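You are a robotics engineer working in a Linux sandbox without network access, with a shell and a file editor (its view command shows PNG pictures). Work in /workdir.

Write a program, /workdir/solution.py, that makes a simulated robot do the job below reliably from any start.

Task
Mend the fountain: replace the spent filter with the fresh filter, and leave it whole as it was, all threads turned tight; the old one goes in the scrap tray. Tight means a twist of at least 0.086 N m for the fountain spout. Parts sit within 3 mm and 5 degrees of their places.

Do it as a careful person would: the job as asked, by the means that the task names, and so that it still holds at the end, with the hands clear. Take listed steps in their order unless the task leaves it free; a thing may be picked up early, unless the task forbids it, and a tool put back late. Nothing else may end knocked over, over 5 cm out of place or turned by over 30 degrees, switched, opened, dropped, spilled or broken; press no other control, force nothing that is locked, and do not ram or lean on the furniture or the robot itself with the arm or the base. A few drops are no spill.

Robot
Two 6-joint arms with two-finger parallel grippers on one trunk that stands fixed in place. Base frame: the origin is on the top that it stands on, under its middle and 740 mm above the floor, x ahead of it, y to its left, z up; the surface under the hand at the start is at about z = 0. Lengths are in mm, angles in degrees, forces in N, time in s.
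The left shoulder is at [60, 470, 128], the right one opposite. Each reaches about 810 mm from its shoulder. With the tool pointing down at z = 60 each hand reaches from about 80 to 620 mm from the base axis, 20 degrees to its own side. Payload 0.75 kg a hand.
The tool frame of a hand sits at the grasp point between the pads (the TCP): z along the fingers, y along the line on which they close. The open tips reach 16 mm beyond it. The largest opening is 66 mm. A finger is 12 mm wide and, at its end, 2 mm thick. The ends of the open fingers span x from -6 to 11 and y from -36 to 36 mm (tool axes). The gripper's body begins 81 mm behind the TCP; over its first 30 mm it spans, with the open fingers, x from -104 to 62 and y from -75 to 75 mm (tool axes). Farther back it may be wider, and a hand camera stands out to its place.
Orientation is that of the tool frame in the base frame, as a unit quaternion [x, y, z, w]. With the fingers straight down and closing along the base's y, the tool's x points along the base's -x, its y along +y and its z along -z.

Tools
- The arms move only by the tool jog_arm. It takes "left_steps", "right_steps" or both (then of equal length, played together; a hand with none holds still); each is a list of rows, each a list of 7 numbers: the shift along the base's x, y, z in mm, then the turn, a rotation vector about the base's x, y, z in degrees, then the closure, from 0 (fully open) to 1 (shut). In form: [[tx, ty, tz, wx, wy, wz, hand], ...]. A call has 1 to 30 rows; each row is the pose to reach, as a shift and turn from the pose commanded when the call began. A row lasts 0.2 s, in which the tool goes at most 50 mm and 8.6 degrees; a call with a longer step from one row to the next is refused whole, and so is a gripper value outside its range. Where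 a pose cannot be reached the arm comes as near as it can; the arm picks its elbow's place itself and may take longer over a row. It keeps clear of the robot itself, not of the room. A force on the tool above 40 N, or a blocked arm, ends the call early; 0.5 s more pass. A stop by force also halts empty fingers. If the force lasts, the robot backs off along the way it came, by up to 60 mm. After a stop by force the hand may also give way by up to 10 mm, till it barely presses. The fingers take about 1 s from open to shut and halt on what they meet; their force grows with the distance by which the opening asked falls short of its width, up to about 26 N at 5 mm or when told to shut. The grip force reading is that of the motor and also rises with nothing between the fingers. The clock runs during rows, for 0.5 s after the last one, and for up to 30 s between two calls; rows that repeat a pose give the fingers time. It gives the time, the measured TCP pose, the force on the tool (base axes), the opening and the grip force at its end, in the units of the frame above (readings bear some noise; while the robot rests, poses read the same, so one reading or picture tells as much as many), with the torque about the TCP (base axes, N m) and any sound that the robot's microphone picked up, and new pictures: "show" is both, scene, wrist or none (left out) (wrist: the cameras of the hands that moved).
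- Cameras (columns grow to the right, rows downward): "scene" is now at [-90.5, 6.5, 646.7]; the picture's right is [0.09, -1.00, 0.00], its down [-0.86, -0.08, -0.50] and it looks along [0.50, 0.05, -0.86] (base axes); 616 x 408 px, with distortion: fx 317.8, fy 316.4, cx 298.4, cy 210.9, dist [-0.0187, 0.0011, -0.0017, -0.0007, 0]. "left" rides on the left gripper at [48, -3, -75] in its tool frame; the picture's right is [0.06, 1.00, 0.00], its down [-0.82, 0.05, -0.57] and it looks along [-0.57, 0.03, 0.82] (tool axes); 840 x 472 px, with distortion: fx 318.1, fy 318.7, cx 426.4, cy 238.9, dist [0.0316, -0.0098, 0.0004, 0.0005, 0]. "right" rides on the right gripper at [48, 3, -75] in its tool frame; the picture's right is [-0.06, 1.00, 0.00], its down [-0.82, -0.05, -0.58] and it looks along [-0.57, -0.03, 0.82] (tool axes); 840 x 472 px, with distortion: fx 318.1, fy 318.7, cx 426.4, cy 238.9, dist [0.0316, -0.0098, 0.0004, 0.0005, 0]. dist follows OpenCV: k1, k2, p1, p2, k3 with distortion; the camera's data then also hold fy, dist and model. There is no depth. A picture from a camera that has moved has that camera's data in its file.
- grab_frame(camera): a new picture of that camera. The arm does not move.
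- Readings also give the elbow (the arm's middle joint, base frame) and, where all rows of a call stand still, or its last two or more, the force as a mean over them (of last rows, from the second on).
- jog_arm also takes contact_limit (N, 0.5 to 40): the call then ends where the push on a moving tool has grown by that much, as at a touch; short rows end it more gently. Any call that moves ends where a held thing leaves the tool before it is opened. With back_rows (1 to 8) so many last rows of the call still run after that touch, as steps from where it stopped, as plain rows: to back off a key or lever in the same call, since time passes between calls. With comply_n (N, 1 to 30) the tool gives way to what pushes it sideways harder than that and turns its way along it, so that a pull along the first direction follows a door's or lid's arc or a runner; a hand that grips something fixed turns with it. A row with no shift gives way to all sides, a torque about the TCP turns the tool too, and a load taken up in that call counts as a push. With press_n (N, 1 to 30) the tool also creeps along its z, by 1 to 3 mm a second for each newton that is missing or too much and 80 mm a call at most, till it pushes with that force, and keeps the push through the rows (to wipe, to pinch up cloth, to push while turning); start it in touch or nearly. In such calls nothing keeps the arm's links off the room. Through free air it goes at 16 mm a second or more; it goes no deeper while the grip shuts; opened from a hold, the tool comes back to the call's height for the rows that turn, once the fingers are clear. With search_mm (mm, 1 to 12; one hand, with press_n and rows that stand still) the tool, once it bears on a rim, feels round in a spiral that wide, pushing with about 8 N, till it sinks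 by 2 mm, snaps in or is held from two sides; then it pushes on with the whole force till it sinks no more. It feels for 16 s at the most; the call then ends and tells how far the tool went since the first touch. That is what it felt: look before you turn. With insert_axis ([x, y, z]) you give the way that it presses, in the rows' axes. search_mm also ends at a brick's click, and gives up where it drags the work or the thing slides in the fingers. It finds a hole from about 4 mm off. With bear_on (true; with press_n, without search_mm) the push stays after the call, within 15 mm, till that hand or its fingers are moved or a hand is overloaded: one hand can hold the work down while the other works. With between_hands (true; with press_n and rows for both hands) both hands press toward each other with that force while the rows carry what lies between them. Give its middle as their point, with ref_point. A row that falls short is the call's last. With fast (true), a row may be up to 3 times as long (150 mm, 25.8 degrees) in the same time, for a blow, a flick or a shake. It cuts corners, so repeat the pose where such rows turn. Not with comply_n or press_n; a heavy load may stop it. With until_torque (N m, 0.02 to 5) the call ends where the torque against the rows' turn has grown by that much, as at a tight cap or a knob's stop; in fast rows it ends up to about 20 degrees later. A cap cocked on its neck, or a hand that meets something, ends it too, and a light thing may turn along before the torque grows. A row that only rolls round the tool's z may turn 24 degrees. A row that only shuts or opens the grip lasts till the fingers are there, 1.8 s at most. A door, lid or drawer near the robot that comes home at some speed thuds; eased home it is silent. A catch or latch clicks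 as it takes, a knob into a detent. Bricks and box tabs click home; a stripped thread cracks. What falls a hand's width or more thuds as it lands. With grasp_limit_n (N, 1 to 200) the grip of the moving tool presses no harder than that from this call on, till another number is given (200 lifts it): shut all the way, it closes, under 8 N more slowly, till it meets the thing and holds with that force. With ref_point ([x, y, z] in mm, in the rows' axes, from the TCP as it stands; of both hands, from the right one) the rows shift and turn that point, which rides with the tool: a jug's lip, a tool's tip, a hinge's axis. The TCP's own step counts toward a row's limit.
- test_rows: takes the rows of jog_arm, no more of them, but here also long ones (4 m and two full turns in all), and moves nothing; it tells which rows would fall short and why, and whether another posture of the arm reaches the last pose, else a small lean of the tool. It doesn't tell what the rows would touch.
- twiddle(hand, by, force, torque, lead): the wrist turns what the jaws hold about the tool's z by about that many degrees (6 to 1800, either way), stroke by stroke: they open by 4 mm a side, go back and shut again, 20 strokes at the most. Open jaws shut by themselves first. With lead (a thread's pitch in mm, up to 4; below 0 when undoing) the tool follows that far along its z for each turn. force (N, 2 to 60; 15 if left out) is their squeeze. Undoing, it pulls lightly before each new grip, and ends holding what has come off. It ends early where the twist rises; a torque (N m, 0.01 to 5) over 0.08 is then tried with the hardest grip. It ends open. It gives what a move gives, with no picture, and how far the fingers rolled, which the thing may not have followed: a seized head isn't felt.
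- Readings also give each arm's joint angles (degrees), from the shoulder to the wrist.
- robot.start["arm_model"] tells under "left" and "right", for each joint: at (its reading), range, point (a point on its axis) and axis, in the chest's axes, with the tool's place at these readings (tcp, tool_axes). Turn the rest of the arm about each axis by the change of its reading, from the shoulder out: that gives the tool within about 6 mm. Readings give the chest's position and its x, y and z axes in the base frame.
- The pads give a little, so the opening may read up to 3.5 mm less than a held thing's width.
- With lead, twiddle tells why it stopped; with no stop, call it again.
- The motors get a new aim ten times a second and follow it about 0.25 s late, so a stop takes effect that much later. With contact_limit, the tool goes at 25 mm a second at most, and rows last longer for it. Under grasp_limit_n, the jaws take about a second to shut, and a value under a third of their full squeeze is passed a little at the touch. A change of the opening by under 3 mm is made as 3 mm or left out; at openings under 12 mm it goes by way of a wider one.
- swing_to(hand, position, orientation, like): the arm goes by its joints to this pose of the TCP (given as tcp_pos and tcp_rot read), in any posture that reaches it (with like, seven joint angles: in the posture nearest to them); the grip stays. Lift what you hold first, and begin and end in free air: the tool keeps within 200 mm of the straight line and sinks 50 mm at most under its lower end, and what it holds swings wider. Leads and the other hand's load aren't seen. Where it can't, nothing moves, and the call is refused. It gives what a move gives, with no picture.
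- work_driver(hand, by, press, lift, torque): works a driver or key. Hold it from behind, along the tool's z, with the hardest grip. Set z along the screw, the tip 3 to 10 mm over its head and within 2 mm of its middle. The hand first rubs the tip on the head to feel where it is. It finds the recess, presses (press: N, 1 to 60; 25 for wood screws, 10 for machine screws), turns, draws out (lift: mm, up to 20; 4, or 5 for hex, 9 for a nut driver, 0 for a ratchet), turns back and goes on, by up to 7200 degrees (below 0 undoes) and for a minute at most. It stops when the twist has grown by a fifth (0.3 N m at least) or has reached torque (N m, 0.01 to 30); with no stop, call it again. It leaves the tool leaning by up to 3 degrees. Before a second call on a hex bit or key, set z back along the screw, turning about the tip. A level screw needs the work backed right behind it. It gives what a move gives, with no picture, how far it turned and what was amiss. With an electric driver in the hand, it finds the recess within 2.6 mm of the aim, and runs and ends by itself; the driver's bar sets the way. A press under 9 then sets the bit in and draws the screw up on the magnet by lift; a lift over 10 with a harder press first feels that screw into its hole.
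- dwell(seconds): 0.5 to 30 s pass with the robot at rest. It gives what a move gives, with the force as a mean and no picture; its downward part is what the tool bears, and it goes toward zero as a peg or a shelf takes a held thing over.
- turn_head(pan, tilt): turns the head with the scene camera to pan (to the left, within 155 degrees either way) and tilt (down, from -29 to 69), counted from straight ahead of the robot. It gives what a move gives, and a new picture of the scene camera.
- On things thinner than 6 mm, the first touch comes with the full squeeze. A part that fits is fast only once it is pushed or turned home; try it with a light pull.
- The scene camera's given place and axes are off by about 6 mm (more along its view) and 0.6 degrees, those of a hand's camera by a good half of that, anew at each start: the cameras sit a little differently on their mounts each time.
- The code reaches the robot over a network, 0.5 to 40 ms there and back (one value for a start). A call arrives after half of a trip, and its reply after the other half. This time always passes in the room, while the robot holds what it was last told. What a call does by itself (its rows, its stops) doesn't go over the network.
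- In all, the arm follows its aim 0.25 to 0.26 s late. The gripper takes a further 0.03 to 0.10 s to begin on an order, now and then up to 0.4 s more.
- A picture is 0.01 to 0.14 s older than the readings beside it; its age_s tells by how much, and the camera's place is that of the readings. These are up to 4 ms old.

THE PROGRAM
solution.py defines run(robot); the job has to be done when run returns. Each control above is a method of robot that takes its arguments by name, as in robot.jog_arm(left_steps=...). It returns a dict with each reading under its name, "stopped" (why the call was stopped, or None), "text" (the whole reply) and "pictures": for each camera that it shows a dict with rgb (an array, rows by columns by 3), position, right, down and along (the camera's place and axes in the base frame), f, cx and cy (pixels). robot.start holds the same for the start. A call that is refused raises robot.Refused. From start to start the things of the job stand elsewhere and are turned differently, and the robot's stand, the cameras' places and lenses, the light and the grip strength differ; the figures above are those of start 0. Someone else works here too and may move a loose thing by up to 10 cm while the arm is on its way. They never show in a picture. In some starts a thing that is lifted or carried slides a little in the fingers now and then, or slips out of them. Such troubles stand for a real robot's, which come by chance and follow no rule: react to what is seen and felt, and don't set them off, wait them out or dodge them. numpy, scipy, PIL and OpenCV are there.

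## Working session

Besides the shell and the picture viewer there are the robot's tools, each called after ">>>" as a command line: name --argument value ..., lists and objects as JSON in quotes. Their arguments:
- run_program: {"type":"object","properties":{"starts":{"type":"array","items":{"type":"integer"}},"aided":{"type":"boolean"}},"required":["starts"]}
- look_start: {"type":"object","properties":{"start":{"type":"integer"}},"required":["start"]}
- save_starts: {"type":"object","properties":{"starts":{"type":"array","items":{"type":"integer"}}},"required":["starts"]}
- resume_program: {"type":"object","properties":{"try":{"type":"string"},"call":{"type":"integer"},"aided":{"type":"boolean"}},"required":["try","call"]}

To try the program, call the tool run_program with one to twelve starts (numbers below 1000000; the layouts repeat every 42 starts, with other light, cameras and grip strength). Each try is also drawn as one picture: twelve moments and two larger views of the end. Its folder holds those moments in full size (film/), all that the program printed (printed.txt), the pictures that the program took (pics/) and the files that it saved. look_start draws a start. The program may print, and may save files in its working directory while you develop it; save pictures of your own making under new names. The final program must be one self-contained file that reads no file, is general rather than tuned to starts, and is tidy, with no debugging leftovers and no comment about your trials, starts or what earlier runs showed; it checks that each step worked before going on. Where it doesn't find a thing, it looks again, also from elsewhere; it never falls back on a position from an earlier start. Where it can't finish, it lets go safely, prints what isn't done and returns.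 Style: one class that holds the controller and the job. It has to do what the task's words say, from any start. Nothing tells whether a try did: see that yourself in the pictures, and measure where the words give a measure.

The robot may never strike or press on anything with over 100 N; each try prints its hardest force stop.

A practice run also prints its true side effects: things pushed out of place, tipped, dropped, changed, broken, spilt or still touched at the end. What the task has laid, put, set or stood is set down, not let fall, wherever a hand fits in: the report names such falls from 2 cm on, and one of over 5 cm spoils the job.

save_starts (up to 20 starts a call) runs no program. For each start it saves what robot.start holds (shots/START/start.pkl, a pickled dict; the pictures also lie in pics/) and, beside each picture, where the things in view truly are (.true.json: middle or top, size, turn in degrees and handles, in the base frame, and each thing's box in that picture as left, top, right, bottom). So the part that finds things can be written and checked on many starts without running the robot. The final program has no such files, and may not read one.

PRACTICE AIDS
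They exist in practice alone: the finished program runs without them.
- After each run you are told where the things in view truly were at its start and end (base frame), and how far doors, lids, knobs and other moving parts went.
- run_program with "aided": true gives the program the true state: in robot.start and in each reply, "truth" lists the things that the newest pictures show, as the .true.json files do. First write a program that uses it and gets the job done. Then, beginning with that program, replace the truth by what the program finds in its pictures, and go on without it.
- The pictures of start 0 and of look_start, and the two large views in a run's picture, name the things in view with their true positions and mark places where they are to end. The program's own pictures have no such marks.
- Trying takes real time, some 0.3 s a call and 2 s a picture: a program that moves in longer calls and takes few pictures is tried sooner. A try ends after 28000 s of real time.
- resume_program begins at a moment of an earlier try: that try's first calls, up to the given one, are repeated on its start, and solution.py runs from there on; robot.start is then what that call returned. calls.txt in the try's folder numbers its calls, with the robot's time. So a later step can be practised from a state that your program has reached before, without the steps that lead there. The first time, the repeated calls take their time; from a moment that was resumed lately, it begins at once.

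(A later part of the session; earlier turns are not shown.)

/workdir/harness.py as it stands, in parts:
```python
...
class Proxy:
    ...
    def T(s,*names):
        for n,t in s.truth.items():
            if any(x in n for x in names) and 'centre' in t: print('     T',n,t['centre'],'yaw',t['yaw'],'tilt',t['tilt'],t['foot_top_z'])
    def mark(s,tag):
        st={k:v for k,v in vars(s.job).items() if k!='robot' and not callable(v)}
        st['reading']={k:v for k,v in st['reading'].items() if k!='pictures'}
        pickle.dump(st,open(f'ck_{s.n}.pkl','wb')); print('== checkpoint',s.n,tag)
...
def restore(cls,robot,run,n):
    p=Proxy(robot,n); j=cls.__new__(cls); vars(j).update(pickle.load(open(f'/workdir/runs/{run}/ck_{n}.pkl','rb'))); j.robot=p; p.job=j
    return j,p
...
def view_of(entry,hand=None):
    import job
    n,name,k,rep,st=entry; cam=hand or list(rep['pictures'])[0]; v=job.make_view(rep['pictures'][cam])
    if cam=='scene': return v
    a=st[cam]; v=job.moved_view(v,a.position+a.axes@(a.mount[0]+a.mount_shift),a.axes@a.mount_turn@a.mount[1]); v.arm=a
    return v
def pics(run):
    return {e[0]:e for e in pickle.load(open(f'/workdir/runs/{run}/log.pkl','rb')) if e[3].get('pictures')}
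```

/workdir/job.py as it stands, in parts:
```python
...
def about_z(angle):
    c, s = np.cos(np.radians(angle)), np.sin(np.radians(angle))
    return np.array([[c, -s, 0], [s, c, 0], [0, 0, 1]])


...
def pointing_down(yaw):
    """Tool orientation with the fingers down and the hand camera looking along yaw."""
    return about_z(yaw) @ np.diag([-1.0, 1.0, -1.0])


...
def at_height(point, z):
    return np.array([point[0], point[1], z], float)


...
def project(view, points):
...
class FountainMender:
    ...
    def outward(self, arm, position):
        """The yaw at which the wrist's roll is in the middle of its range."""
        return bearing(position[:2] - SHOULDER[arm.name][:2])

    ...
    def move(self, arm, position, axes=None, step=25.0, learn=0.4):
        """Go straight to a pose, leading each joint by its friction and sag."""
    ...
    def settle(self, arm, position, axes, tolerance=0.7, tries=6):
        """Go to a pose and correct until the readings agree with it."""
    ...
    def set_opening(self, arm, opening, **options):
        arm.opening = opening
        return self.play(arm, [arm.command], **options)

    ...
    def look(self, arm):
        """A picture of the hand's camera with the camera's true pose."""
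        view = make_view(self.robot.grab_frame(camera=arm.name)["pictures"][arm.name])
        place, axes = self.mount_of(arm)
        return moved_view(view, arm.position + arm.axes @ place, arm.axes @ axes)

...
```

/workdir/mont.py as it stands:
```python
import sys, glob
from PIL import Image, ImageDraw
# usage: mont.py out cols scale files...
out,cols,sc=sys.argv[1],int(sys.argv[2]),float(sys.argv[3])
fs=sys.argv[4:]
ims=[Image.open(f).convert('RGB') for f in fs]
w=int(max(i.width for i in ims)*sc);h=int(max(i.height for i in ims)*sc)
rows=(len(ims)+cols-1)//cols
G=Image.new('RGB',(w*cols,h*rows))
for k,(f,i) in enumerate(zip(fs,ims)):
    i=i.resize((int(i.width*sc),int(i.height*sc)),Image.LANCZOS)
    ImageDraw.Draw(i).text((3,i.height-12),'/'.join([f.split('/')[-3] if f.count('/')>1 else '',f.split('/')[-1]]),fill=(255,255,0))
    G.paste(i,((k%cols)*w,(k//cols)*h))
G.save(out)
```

>>> resume_program --try "runs/014_start0" --call 127 --aided true

```text
start 0: the program ran to its end; ended at 160 s after 46 calls; force stops 0; side effects: none; picture: runs/015_start0/film.png
truly, at the start (base frame, mm): fountain basin middle [253.0, 26.0, 61.0], turned -81.0 degrees; fresh filter middle [285.0, -296.0, 15.0], turned -64.0 degrees; drinking dish middle [253.0, 26.0, 97.0], turned -81.0 degrees; fountain spout middle [253.0, 26.0, 128.0], turned -81.0 degrees; scrap top [271.0, 380.0, 4.0], turned -100.0 degrees; scrap tray middle [271.0, 380.0, 18.0], turned -100.0 degrees; leaflet middle [527.0, -119.0, 133.0], turned -90.0 degrees
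truly, at the end (base frame, mm): fountain basin middle [253.0, 26.0, 61.0], turned -81.0 degrees; fresh filter middle [285.0, -296.0, 15.0], turned -64.0 degrees; filter cage middle [253.0, 26.0, 58.0], turned -81.0 degrees; drinking dish middle [432.0, 237.0, 16.0], turned -47.0 degrees; fountain spout middle [133.0, 261.0, 16.0], turned -139.0 degrees; spent filter middle [253.0, 26.0, 55.0], turned -81.0 degrees; scrap top [271.0, 380.0, 4.0], turned -100.0 degrees; leaflet middle [527.0, -119.0, 133.0], turned -90.0 degrees; scrap tray middle [271.0, 380.0, 18.0], turned -100.0 degrees
     T drinking dish [433.0, 239.0, 149.0] yaw -47.0 tilt 0 [133.0, 166.0]
[431.92 240.18 167.47] 36.6 [-0.1   0.09 -0.11 -0.03  0.15 -0.17]
     T drinking dish [431.0, 237.0, 31.0] yaw -47.0 tilt 0 [15.0, 48.0]
[430.32 239.56  49.77] 36.6 [-0.    0.08 -0.17  0.02  0.04 -0.22]
     T drinking dish [430.0, 239.0, 21.0] yaw -47.0 tilt 0 [4.0, 37.0]
38 [429.31 240.76  38.75] 36.6 [-0.4, -0.3, 1.5]
     T drinking dish [430.0, 238.0, 17.0] yaw -47.0 tilt 0 [1.0, 33.0]
34 [429.24 240.68  35.17] 36.6 [-5.2, 4.3, -0.3]
     T drinking dish [432.0, 237.0, 16.0] yaw -47.0 tilt 0 [0.0, 31.0]
31 [431.14 239.46  33.64] 36.6 [-1.1, 0.0, 3.8]
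     T drinking dish [432.0, 237.0, 16.0] yaw -47.0 tilt 0 [0.0, 31.0]
28 [431.25 239.36  33.54] 36.6 [-3.1, 1.8, 9.5]
     T drinking dish [432.0, 237.0, 16.0] yaw -47.0 tilt 0 [0.0, 31.0]
[430.25 239.73  29.01]
     T drinking dish [432.0, 237.0, 16.0] yaw -47.0 tilt 0 [0.0, 31.0]
{'filter cage': {'name': 'filter cage', 'centre': [253.0, 26.0, 58.0], 'size': [55.0, 55.0, 36.0], 'yaw': -81.0, 'tilt': 0, 'foot_top_z': [40.0, 76.0]}, 'spent filter': {'name': 'spent filter', 'centre': [253.0, 26.0, 55.0], 'size': [46.0, 46.0, 30.0], 'yaw': -81.0, 'tilt': 0, 'foot_top_z': [40.0, 70.0]}}
['fountain basin', 'fresh filter', 'drinking dish', 'fountain spout', 'scrap', 'leaflet', 'scrap tray', 'filter cage', 'spent filter']
== checkpoint 173 dish parked
```

```bash
cd /workdir && python mont.py tmp/m.png 2 1 $(ls runs/015_start0/pics/*.png | tail -6)
```

```text
(no output)
```

View /workdir/tmp/m.png

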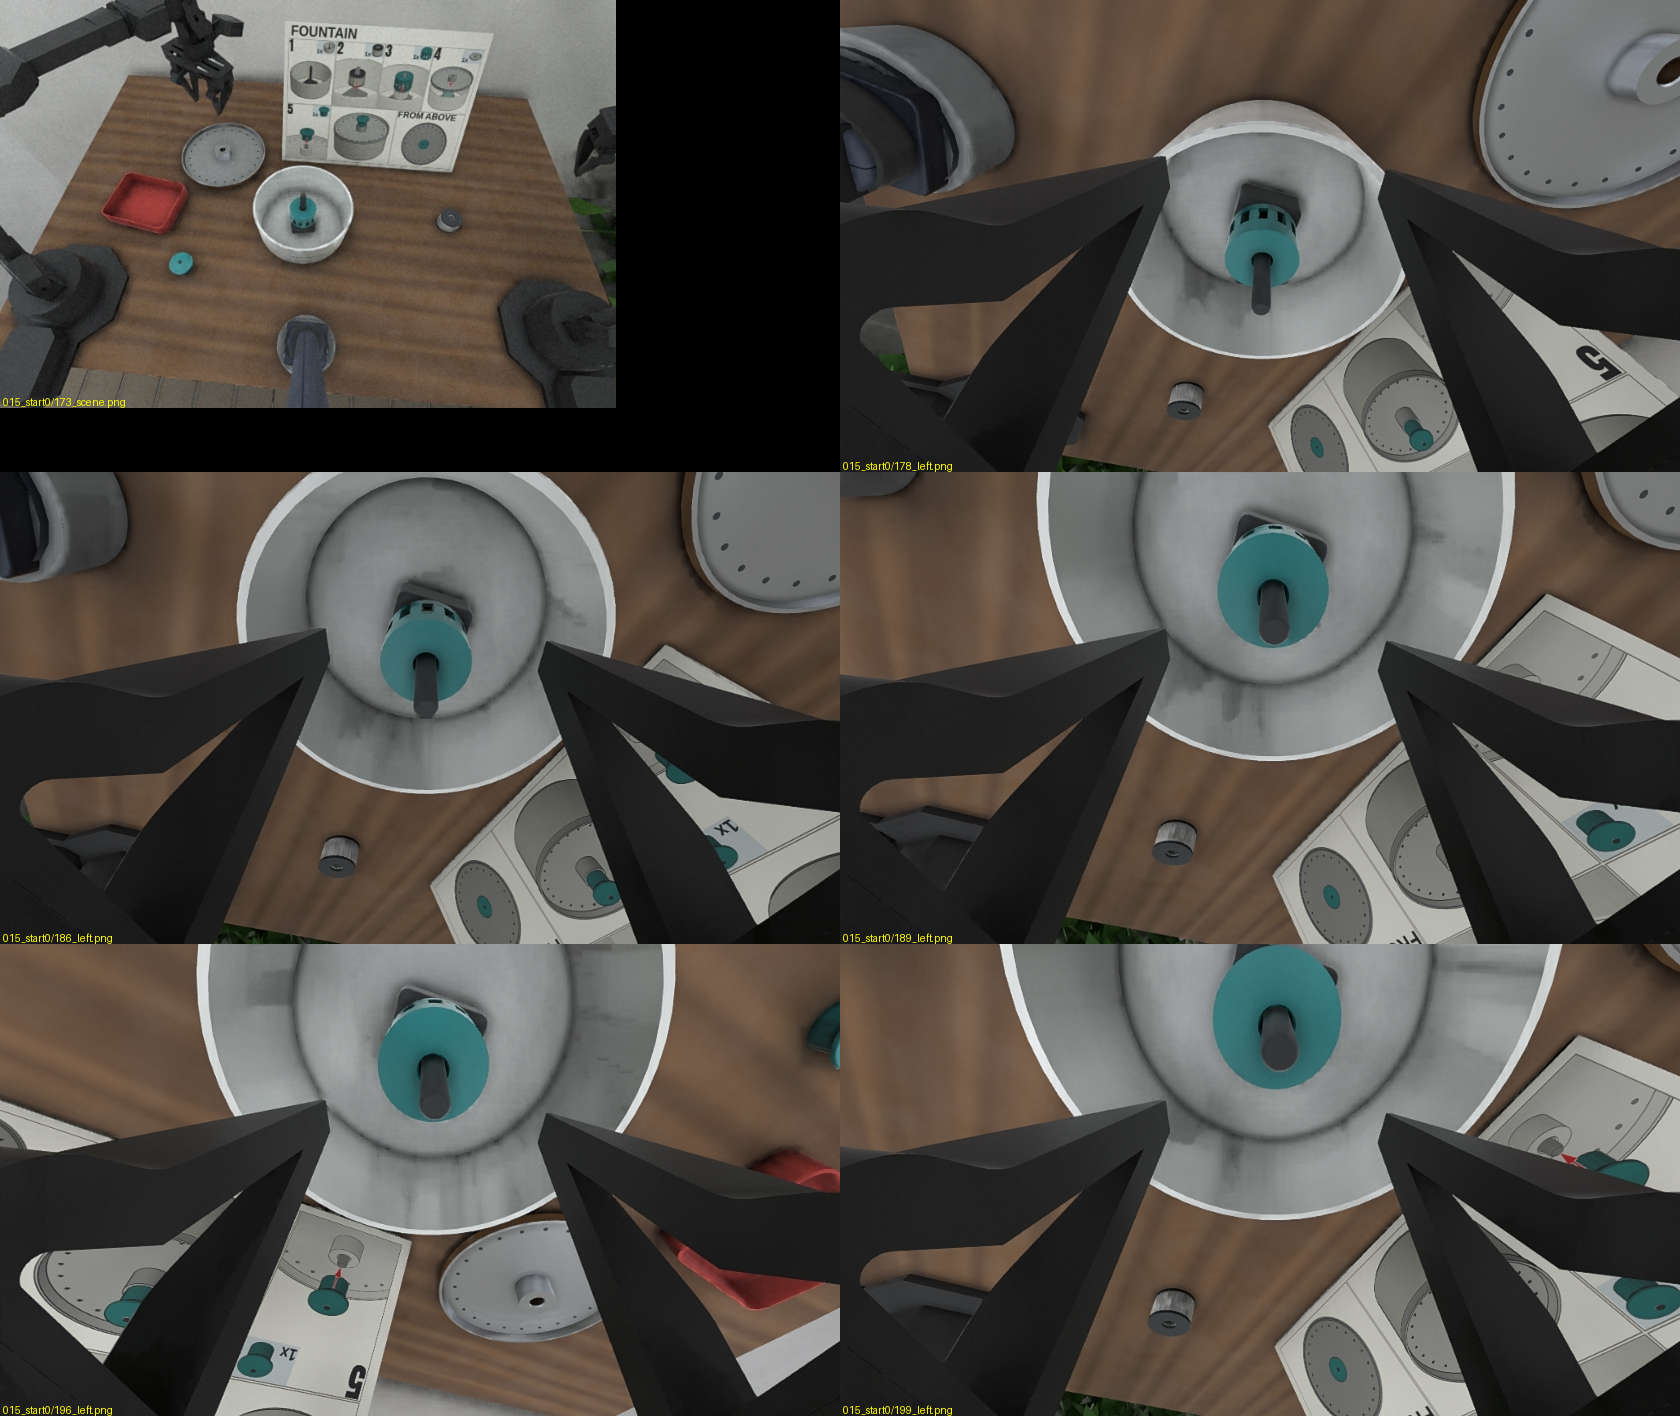

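```bash
cd /workdir
cat > rect.py <<'EOF'
import numpy as np, cv2
from job import *
def rect(v,c,half,res=8,axes=np.eye(3),circles=()):
    g=np.arange(-half,half+1e-6,1/res)
    P=np.array(c)+g[None,:,None]*axes[:,0]-g[:,None,None]*axes[:,1]
    px=project(v,P).astype(np.float32)
    im=cv2.remap(v.rgb,px[...,0],px[...,1],cv2.INTER_CUBIC).clip(0,255).astype(np.uint8).copy()
    n=len(g)//2
    for r in circles:
        for t in np.arange(0,360,10):
            cv2.circle(im,(int(n+r*res*np.cos(np.radians(t))),int(n+r*res*np.sin(np.radians(t)))),1,(255,255,0),-1)
    return im
def save(ims,cols,f='tmp/m.png'):
    h=max(i.shape[0] for i in ims);w=max(i.shape[1] for i in ims); rows=(len(ims)+cols-1)//cols
    G=np.zeros((rows*h,cols*w,3),np.uint8)
    for k,i in enumerate(ims): G[k//cols*h:k//cols*h+i.shape[0],k%cols*w:k%cols*w+i.shape[1]]=i
    cv2.imwrite(f,G[...,::-1])
EOF
python - <<'EOF'
from rect import *
import harness
E=harness.pics('015_start0'); print(list(E))
E4=harness.pics('014_start0'); print(list(E4))
F=np.array([253.2,25.8,0])
ks=list(E)
v=harness.view_of(E[ks[-1]]); v2=harness.view_of(E[ks[-3]]); v3=harness.view_of(E[ks[-5]])
k4=list(E4)
ims=[rect(v,at_height(F,76),32,8,circles=(27.5,8,)),rect(v,at_height(F,123),32,8,circles=(6,)),rect(v2,at_height(F,76),32,8,circles=(27.5,8))]
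ims+=[rect(harness.view_of(E4[k4[-5]]),at_height(F,112),32,8,circles=(18,8)),rect(harness.view_of(E4[k4[-6]]),at_height(F,123),32,8,circles=(6,)),
 cv2.resize(v3.rgb[160:330,340:510].astype(np.uint8),(512,512),interpolation=cv2.INTER_CUBIC)]
ims=[np.clip((i/255.)**0.6*255,0,255).astype(np.uint8) for i in ims]
save(ims,3)
EOF
```

```text
[129, 134, 136, 138, 140, 142, 144, 146, 148, 149, 154, 161, 164, 170, 173]
[90, 92, 97, 99, 101, 103, 105, 107, 109, 111, 113, 115, 118, 120, 122, 124, 126]
```

View /workdir/tmp/m.png

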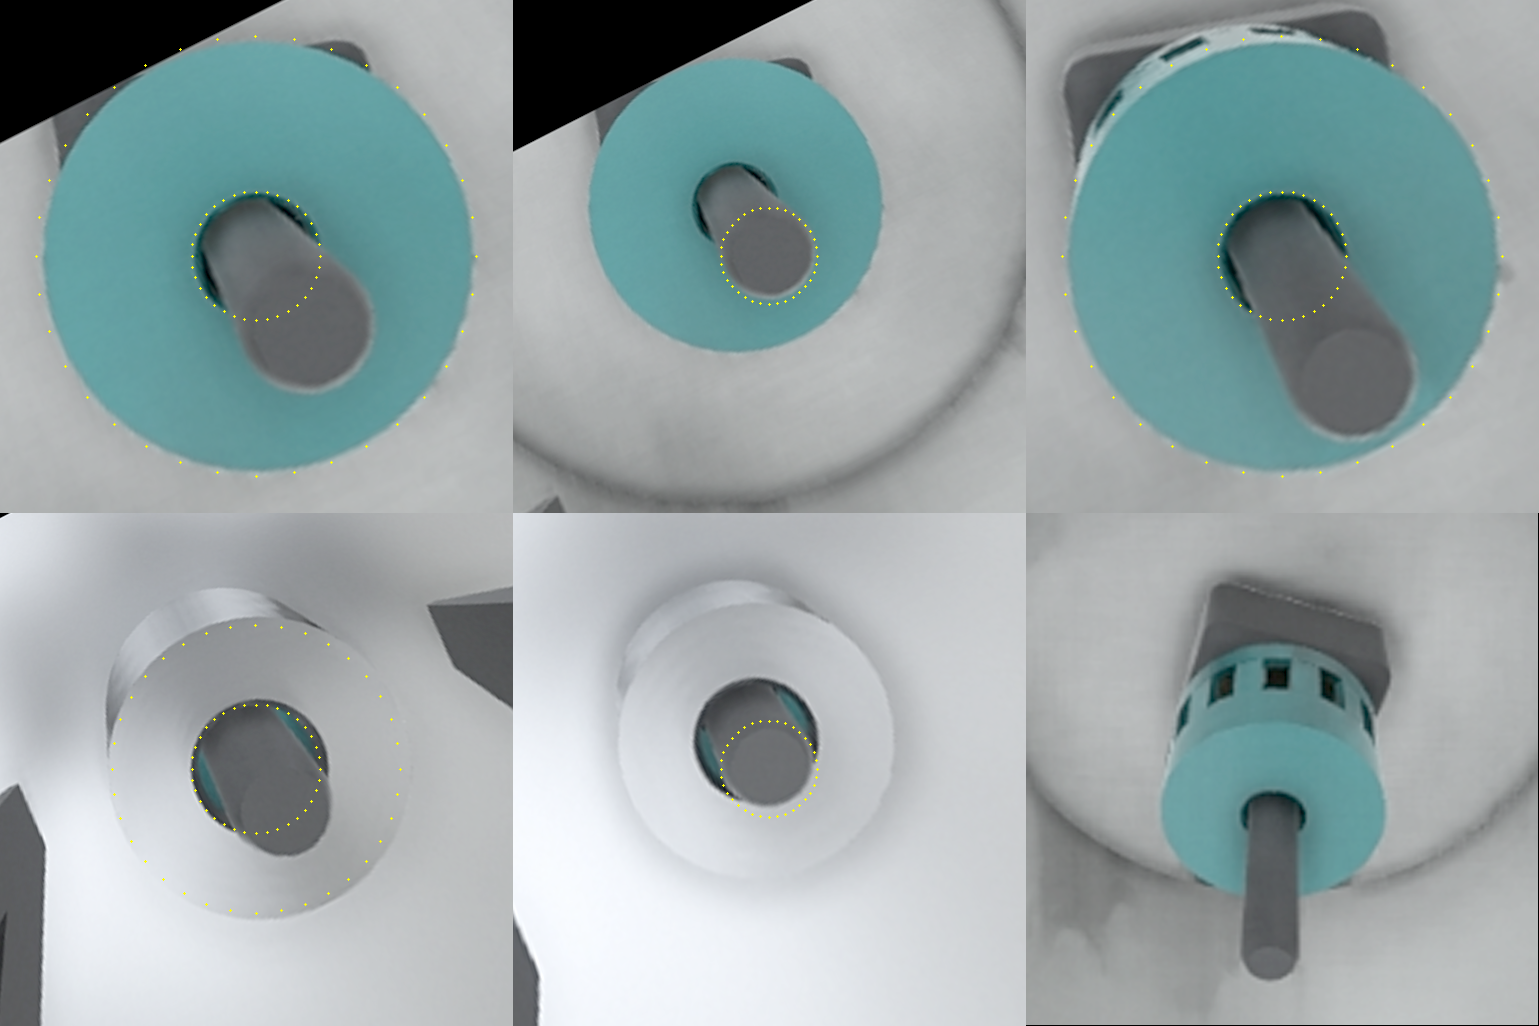

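```bash
cd /workdir
cat > solution.py <<'EOF'
import sys; sys.path.insert(0,'/workdir')
from job import *
import harness
def run(robot):
    j,p=harness.restore(FountainMender,robot,'015_start0',173)
    try:
        a=j.arms['left']; F=j.fountain
        def rep(tag,*n): j.look(a); print(tag,p.n,a.position,a.width,j.reading['left_contact_force']); p.T(*n)
        def pull(z0,name):
            yaw=j.outward(a,F); G=F+about_z(yaw)[:,0]*3
            j.settle(a,at_height(G,150),pointing_down(yaw)); rep('above',name)
            j.settle(a,at_height(G,z0+30),pointing_down(yaw)); rep('near',name)
            j.settle(a,at_height(G,z0),pointing_down(yaw)); rep('at',name)
            j.set_opening(a,0,grasp_limit_n=15); rep('grip',name)
            for z in (z0+15,z0+50,z0+95):
                j.move(a,at_height(G,z),pointing_down(yaw),step=8,learn=0); rep('lift',name,'basin')
        def put(spot,z0,name):
            yaw=j.outward(a,spot)
            j.move(a,at_height(spot,170),pointing_down(yaw)); rep('over',name)
            j.settle(a,at_height(spot,z0+15),pointing_down(yaw)); rep('low',name)
            j.move(a,at_height(spot,z0-2),pointing_down(yaw),step=4,learn=0); rep('down',name)
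            j.set_opening(a,66); rep('open',name)
            j.move(a,at_height(spot,90),pointing_down(yaw)); rep('up',name)
            j.move(a,at_height(spot,170),pointing_down(yaw)); rep('up',name)
        pull(77,'cage'); put(np.array([110.,170,0]),37,'cage')
        p.mark('cage parked')
        pull(72,'spent'); put(np.array([271.,380,0]),36,'spent')
        yaw=j.outward(a,F)
        for back,z,r in ((100,180,0),(40,170,0),(0,160,0)):
            j.settle(a,at_height(F,z)-about_z(yaw+r)[:,0]*back,pointing_down(yaw+r)); j.look(a)
        p.mark('spent in tray')
    finally: p.save()
EOF
```

```text
(no output)
```

>>> resume_program --try "runs/015_start0" --call 173 --aided true

```text
start 0: the program ran to its end; ended at 223 s after 86 calls; force stops 0; side effects: none; picture: runs/016_start0/film.png
truly, at the start (base frame, mm): fountain basin middle [253.0, 26.0, 61.0], turned -81.0 degrees; fresh filter middle [285.0, -296.0, 15.0], turned -64.0 degrees; drinking dish middle [253.0, 26.0, 97.0], turned -81.0 degrees; fountain spout middle [253.0, 26.0, 128.0], turned -81.0 degrees; scrap top [271.0, 380.0, 4.0], turned -100.0 degrees; scrap tray middle [271.0, 380.0, 18.0], turned -100.0 degrees; leaflet middle [527.0, -119.0, 133.0], turned -90.0 degrees
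truly, at the end (base frame, mm): fountain basin middle [253.0, 26.0, 61.0], turned -81.0 degrees; fresh filter middle [285.0, -296.0, 15.0], turned -64.0 degrees; filter cage middle [111.0, 174.0, 18.0], turned -95.0 degrees; drinking dish middle [432.0, 237.0, 16.0], turned -47.0 degrees; fountain spout middle [133.0, 261.0, 16.0], turned -139.0 degrees; spent filter middle [274.0, 380.0, 19.0], turned -39.0 degrees; scrap top [271.0, 380.0, 4.0], turned -100.0 degrees; leaflet middle [527.0, -119.0, 133.0], turned -90.0 degrees; scrap tray middle [271.0, 380.0, 18.0], turned -100.0 degrees
 169.97  51.91] 53.6 [0.9, -0.6, -5.4]
     T filter cage [112.0, 174.0, 34.0] yaw -95.0 tilt 0 [16.0, 52.0]
down 201 [109.2  169.78  35.9 ] 53.6 [0.8, -2.1, 4.6]
     T filter cage [111.0, 174.0, 18.0] yaw -95.0 tilt 0 [0.0, 36.0]
open 203 [109.02 170.26  34.8 ] 65.5 [0.8, -1.3, 3.8]
     T filter cage [111.0, 174.0, 18.0] yaw -95.0 tilt 0 [0.0, 36.0]
up 205 [109.36 169.8   89.4 ] 65.5 [-1.5, -0.4, -4.3]
     T filter cage [111.0, 174.0, 18.0] yaw -95.0 tilt 0 [0.0, 36.0]
up 207 [110.17 169.71 171.55] 65.5 [1.5, 0.3, -4.2]
     T filter cage [111.0, 174.0, 18.0] yaw -95.0 tilt 0 [0.0, 36.0]
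== checkpoint 207 cage parked
above 214 [254.69  22.94 149.23] 65.5 [-0.2, 0.5, -4.0]
     T spent filter [253.0, 26.0, 55.0] yaw -81.0 tilt 0 [40.0, 70.0]
near 217 [254.81  23.16 101.7 ] 65.5 [1.9, -3.2, 1.7]
     T spent filter [253.0, 26.0, 55.0] yaw -81.0 tilt 0 [40.0, 70.0]
at 220 [254.78  22.81  73.03] 65.5 [0.5, -1.2, 3.7]
     T spent filter [253.0, 26.0, 55.0] yaw -81.0 tilt 0 [40.0, 70.0]
grip 222 [254.79  22.91  72.53] 43.9 [-0.9, 3.9, 2.3]
     T spent filter [253.0, 26.0, 55.0] yaw -82.0 tilt 0 [40.0, 70.0]
lift 224 [254.95  23.45  81.43] 43.9 [1.2, -0.9, -5.4]
     T fountain basin [253.0, 26.0, 61.0] yaw -81.0 tilt 0 [0.0, 123.0]
     T spent filter [253.0, 26.0, 64.0] yaw -81.0 tilt 0 [49.0, 79.0]
lift 226 [254.46  22.76 117.6 ] 43.9 [0.8, -2.3, -5.1]
     T fountain basin [253.0, 26.0, 61.0] yaw -81.0 tilt 0 [0.0, 123.0]
     T spent filter [253.0, 26.0, 100.0] yaw -81.0 tilt 1 [85.0, 116.0]
lift 228 [254.26  22.09 162.46] 43.9 [-0.1, -1.7, -3.1]
     T fountain basin [253.0, 26.0, 61.0] yaw -81.0 tilt 0 [0.0, 123.0]
     T spent filter [253.0, 25.0, 145.0] yaw -82.0 tilt 0 [130.0, 160.0]
over 230 [271.21 380.07 168.82] 43.9 [5.3, -3.4, 0.9]
     T spent filter [274.0, 381.0, 150.0] yaw -38.0 tilt 1 [134.0, 165.0]
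low 233 [270.89 380.04  49.83] 43.9 [-5.0, 2.9, 0.4]
     T spent filter [273.0, 381.0, 31.0] yaw -38.0 tilt 0 [15.0, 46.0]
down 235 [271.99 379.77  37.33] 44.0 [-3.8, 2.6, 19.4]
     T spent filter [274.0, 380.0, 19.0] yaw -39.0 tilt 0 [4.0, 34.0]
open 237 [271.64 379.81  33.58] 66.0 [1.2, 0.6, 3.2]
     T spent filter [274.0, 380.0, 19.0] yaw -39.0 tilt 0 [4.0, 34.0]
up 239 [271.65 379.26  90.26] 66.0 [-0.5, -0.8, -4.5]
     T spent filter [274.0, 380.0, 19.0] yaw -39.0 tilt 0 [4.0, 34.0]
up 241 [271.34 380.74 172.05] 66.0 [0.7, 1.2, -3.6]
     T spent filter [274.0, 380.0, 19.0] yaw -39.0 tilt 0 [4.0, 34.0]
== checkpoint 259 spent in tray
```

```bash
cd /workdir && head -24 runs/016_start0/printed.txt; python mont.py tmp/m.png 5 0.4 $(ls runs/016_start0/pics/*.png | tail -29)
```

```text
above 177 [254.57  23.45 149.31] 65.5 [-0.2, -0.5, -4.5]
     T filter cage [253.0, 26.0, 58.0] yaw -81.0 tilt 0 [40.0, 76.0]
near 183 [254.86  22.96 106.72] 65.5 [-2.6, 4.9, -1.2]
     T filter cage [253.0, 26.0, 58.0] yaw -81.0 tilt 0 [40.0, 76.0]
at 185 [255.22  23.13  77.62] 65.5 [0.1, -1.8, 3.0]
     T filter cage [253.0, 26.0, 58.0] yaw -81.0 tilt 0 [40.0, 76.0]
grip 187 [254.8   23.71  75.86] 53.6 [0.2, -0.7, 5.3]
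     T filter cage [253.0, 25.0, 58.0] yaw -81.0 tilt 0 [40.0, 76.0]
lift 189 [254.99  22.94  89.07] 53.6 [1.0, -3.3, -1.8]
     T fountain basin [253.0, 26.0, 61.0] yaw -81.0 tilt 0 [0.0, 123.0]
     T filter cage [254.0, 25.0, 71.0] yaw -81.0 tilt 0 [53.0, 89.0]
lift 191 [254.34  22.67 121.1 ] 53.6 [0.2, -0.2, -3.3]
     T fountain basin [253.0, 26.0, 61.0] yaw -81.0 tilt 0 [0.0, 123.0]
     T filter cage [253.0, 25.0, 103.0] yaw -81.0 tilt 1 [85.0, 122.0]
lift 193 [254.42  22.9  166.37] 53.6 [1.1, -2.0, -3.1]
     T fountain basin [253.0, 26.0, 61.0] yaw -81.0 tilt 0 [0.0, 123.0]
     T filter cage [254.0, 25.0, 149.0] yaw -81.0 tilt 1 [130.0, 167.0]
over 195 [110.46 169.56 168.82] 53.6 [1.7, -7.7, 1.6]
     T filter cage [113.0, 174.0, 151.0] yaw -95.0 tilt 0 [133.0, 170.0]
low 199 [110.35 169.97  51.91] 53.6 [0.9, -0.6, -5.4]
     T filter cage [112.0, 174.0, 34.0] yaw -95.0 tilt 0 [16.0, 52.0]
down 201 [109.2  169.78  35.9 ] 53.6 [0.8, -2.1, 4.6]
     T filter cage [111.0, 174.0, 18.0] yaw -95.0 tilt 0 [0.0, 36.0]
open 203 [109.02 170.26  34.8 ] 65.5 [0.8, -1.3, 3.8]
```

View /workdir/tmp/m.png

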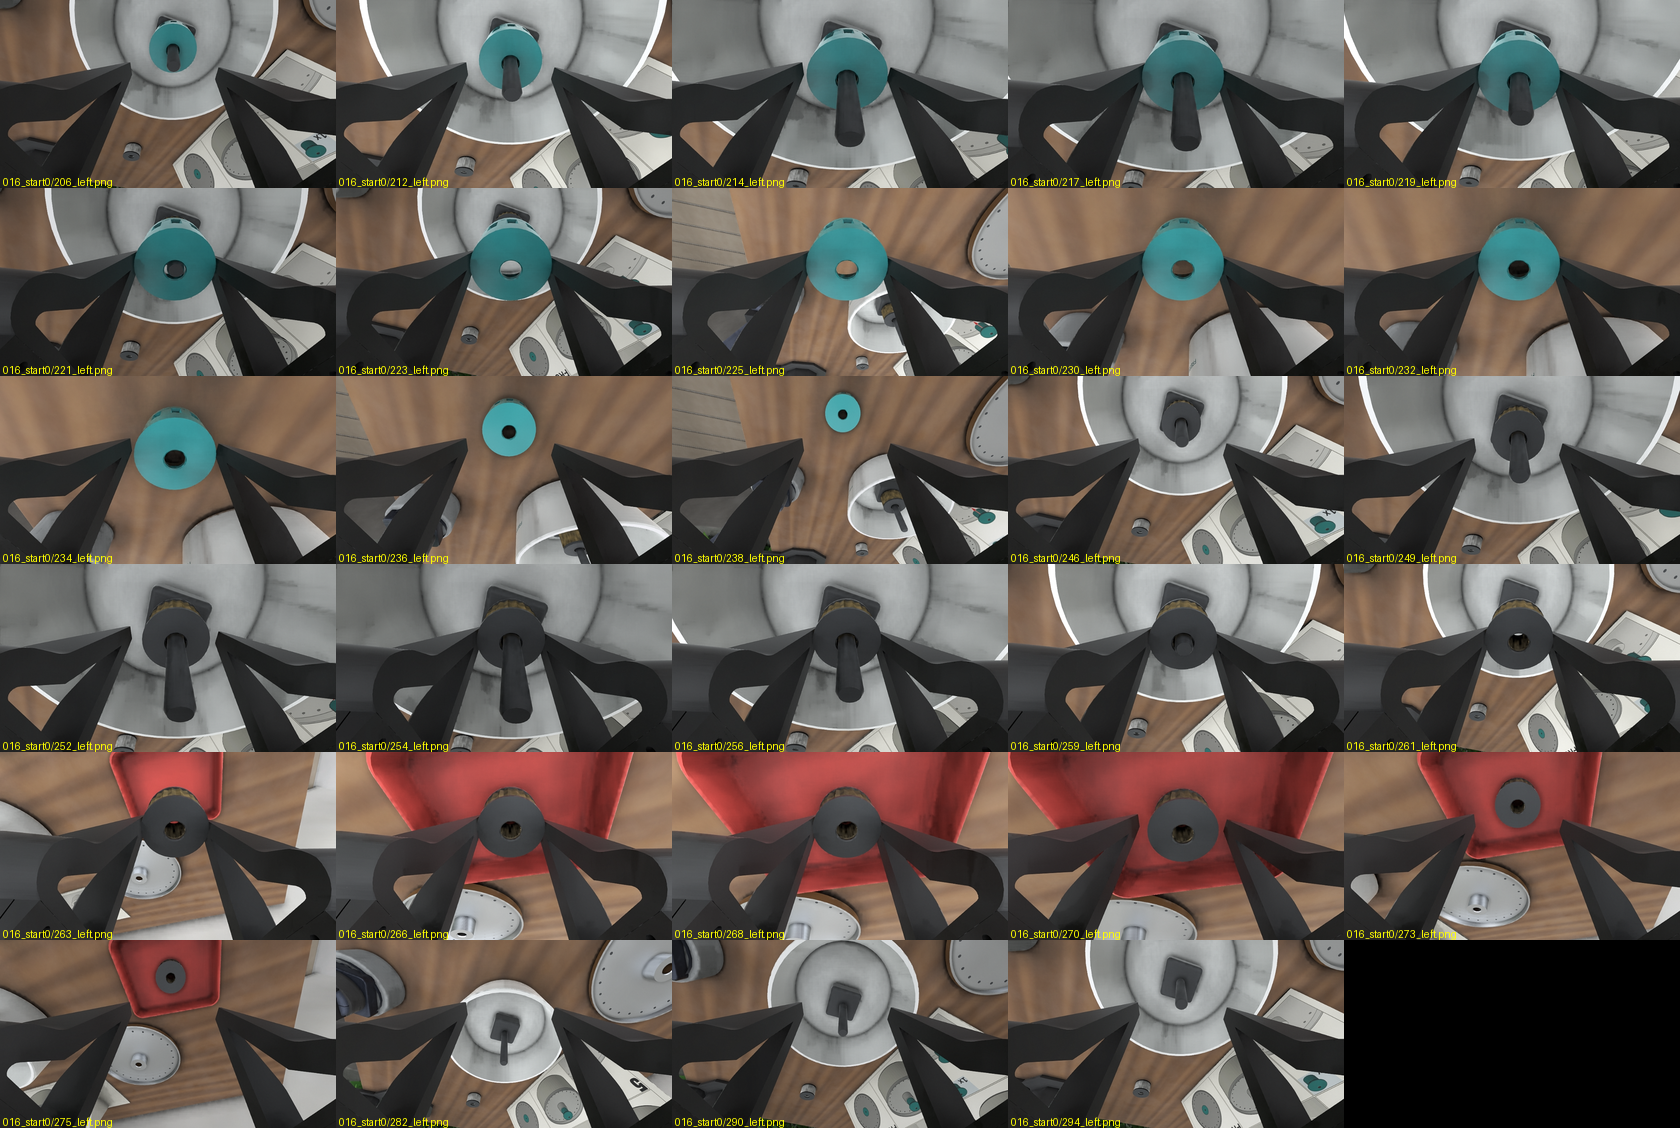

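```bash
cd /workdir
python - <<'EOF'
from rect import *
import harness, json, glob
E=harness.pics('013_start0'); print(list(E))
E4=harness.pics('014_start0'); E6=harness.pics('016_start0'); print(list(E6))
F=np.array([253.2,25.8,0])
def side(v,c,half,res):
    d=c-v.position; d[2]=0; d/=np.linalg.norm(d); ax=np.array([np.cross(d,UP),UP,-d]).T
    return rect(v,c,half,res,ax)
ks=list(E); k6=list(E6)
ims=[side(harness.view_of(E[k]),at_height(F,128),32,8) for k in ks[4:6]]
ims.append(rect(harness.view_of(E4[97]),np.array([133.3,261,16+26]),32,8,circles=(23,4)))
ims.append(side(harness.view_of(E6[207]),at_height(F,80),128,2))
ims.append(side(harness.view_of(E6[199]),at_height(F,80),128,2))
ims.append(side(harness.view_of(E4[111]),at_height(F,80),128,2))
ims=[np.clip((i/255.)**0.7*255,0,255).astype(np.uint8) for i in ims]
save(ims,3)
for n in range(42):
    T={}
    for f in glob.glob(f'shots/{n}/pics/*.true.json'):
        for t in json.load(open(f))['things']: T[t['name']]=t
    d=lambda k,h: int(np.linalg.norm(np.array(T[k]['centre'][:2])-SHOULDER[h][:2])) if k in T else -1
    c=lambda k: [int(x) for x in T[k]['centre'][:2]] if k in T else None
    print(n,c('drinking dish'),d('drinking dish','left'),d('drinking dish','right'),'| tray',c('scrap tray'),d('scrap tray','left'),'| filt',c('fresh filter'),d('fresh filter','left'),d('fresh filter','right'),'| leaf',c('leaflet'),T['leaflet']['yaw'])
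EOF
```

```text
[7, 10, 13, 17, 20, 23, 26, 29, 38, 44, 53, 57, 66, 72, 81, 83]
[177, 183, 185, 187, 189, 191, 193, 195, 199, 201, 203, 205, 207, 214, 217, 220, 222, 224, 226, 228, 230, 233, 235, 237, 239, 241, 248, 255, 259]
0 [253, 26] 484 532 | tray [271, 380] 229 | filt [285, -296] 798 284 | leaf [527, -119] -90.0
1 [167, -4] 485 478 | tray [160, 259] 233 | filt [300, -168] 681 385 | leaf [489, -140] -90.0
2 [228, 40] 461 536 | tray [269, 324] 254 | filt [211, -144] 632 359 | leaf [502, 119] -94.0
3 [210, 17] 477 509 | tray [259, 269] 282 | filt [289, -239] 745 325 | leaf [509, -171] -98.0
4 [226, 42] 459 538 | tray [257, 280] 273 | filt [341, -174] 702 408 | leaf [510, -123] -84.0
5 [307, -57] 582 481 | tray [288, 412] 235 | filt [341, -234] 758 366 | leaf [580, 152] -84.0
6 [257, 3] 506 512 | tray [333, 262] 343 | filt [349, -249] 774 363 | leaf [559, -75] -88.0
7 [209, -44] 535 451 | tray [249, 292] 259 | filt [259, -228] 725 313 | leaf [508, -52] -95.0
8 [218, -19] 513 477 | tray [297, 250] 323 | filt [204, -282] 765 236 | leaf [520, -18] -89.0
9 [265, 23] 491 533 | tray [354, 273] 353 | filt [313, -262] 774 327 | leaf [556, 6] -89.0
10 [301, 5] 523 532 | tray [201, 269] 245 | filt [321, -225] 742 357 | leaf [594, 5] -88.0Traceback (most recent call last):
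  File "<stdin>", line 23, in <module>
KeyError: 'leaflet'
```

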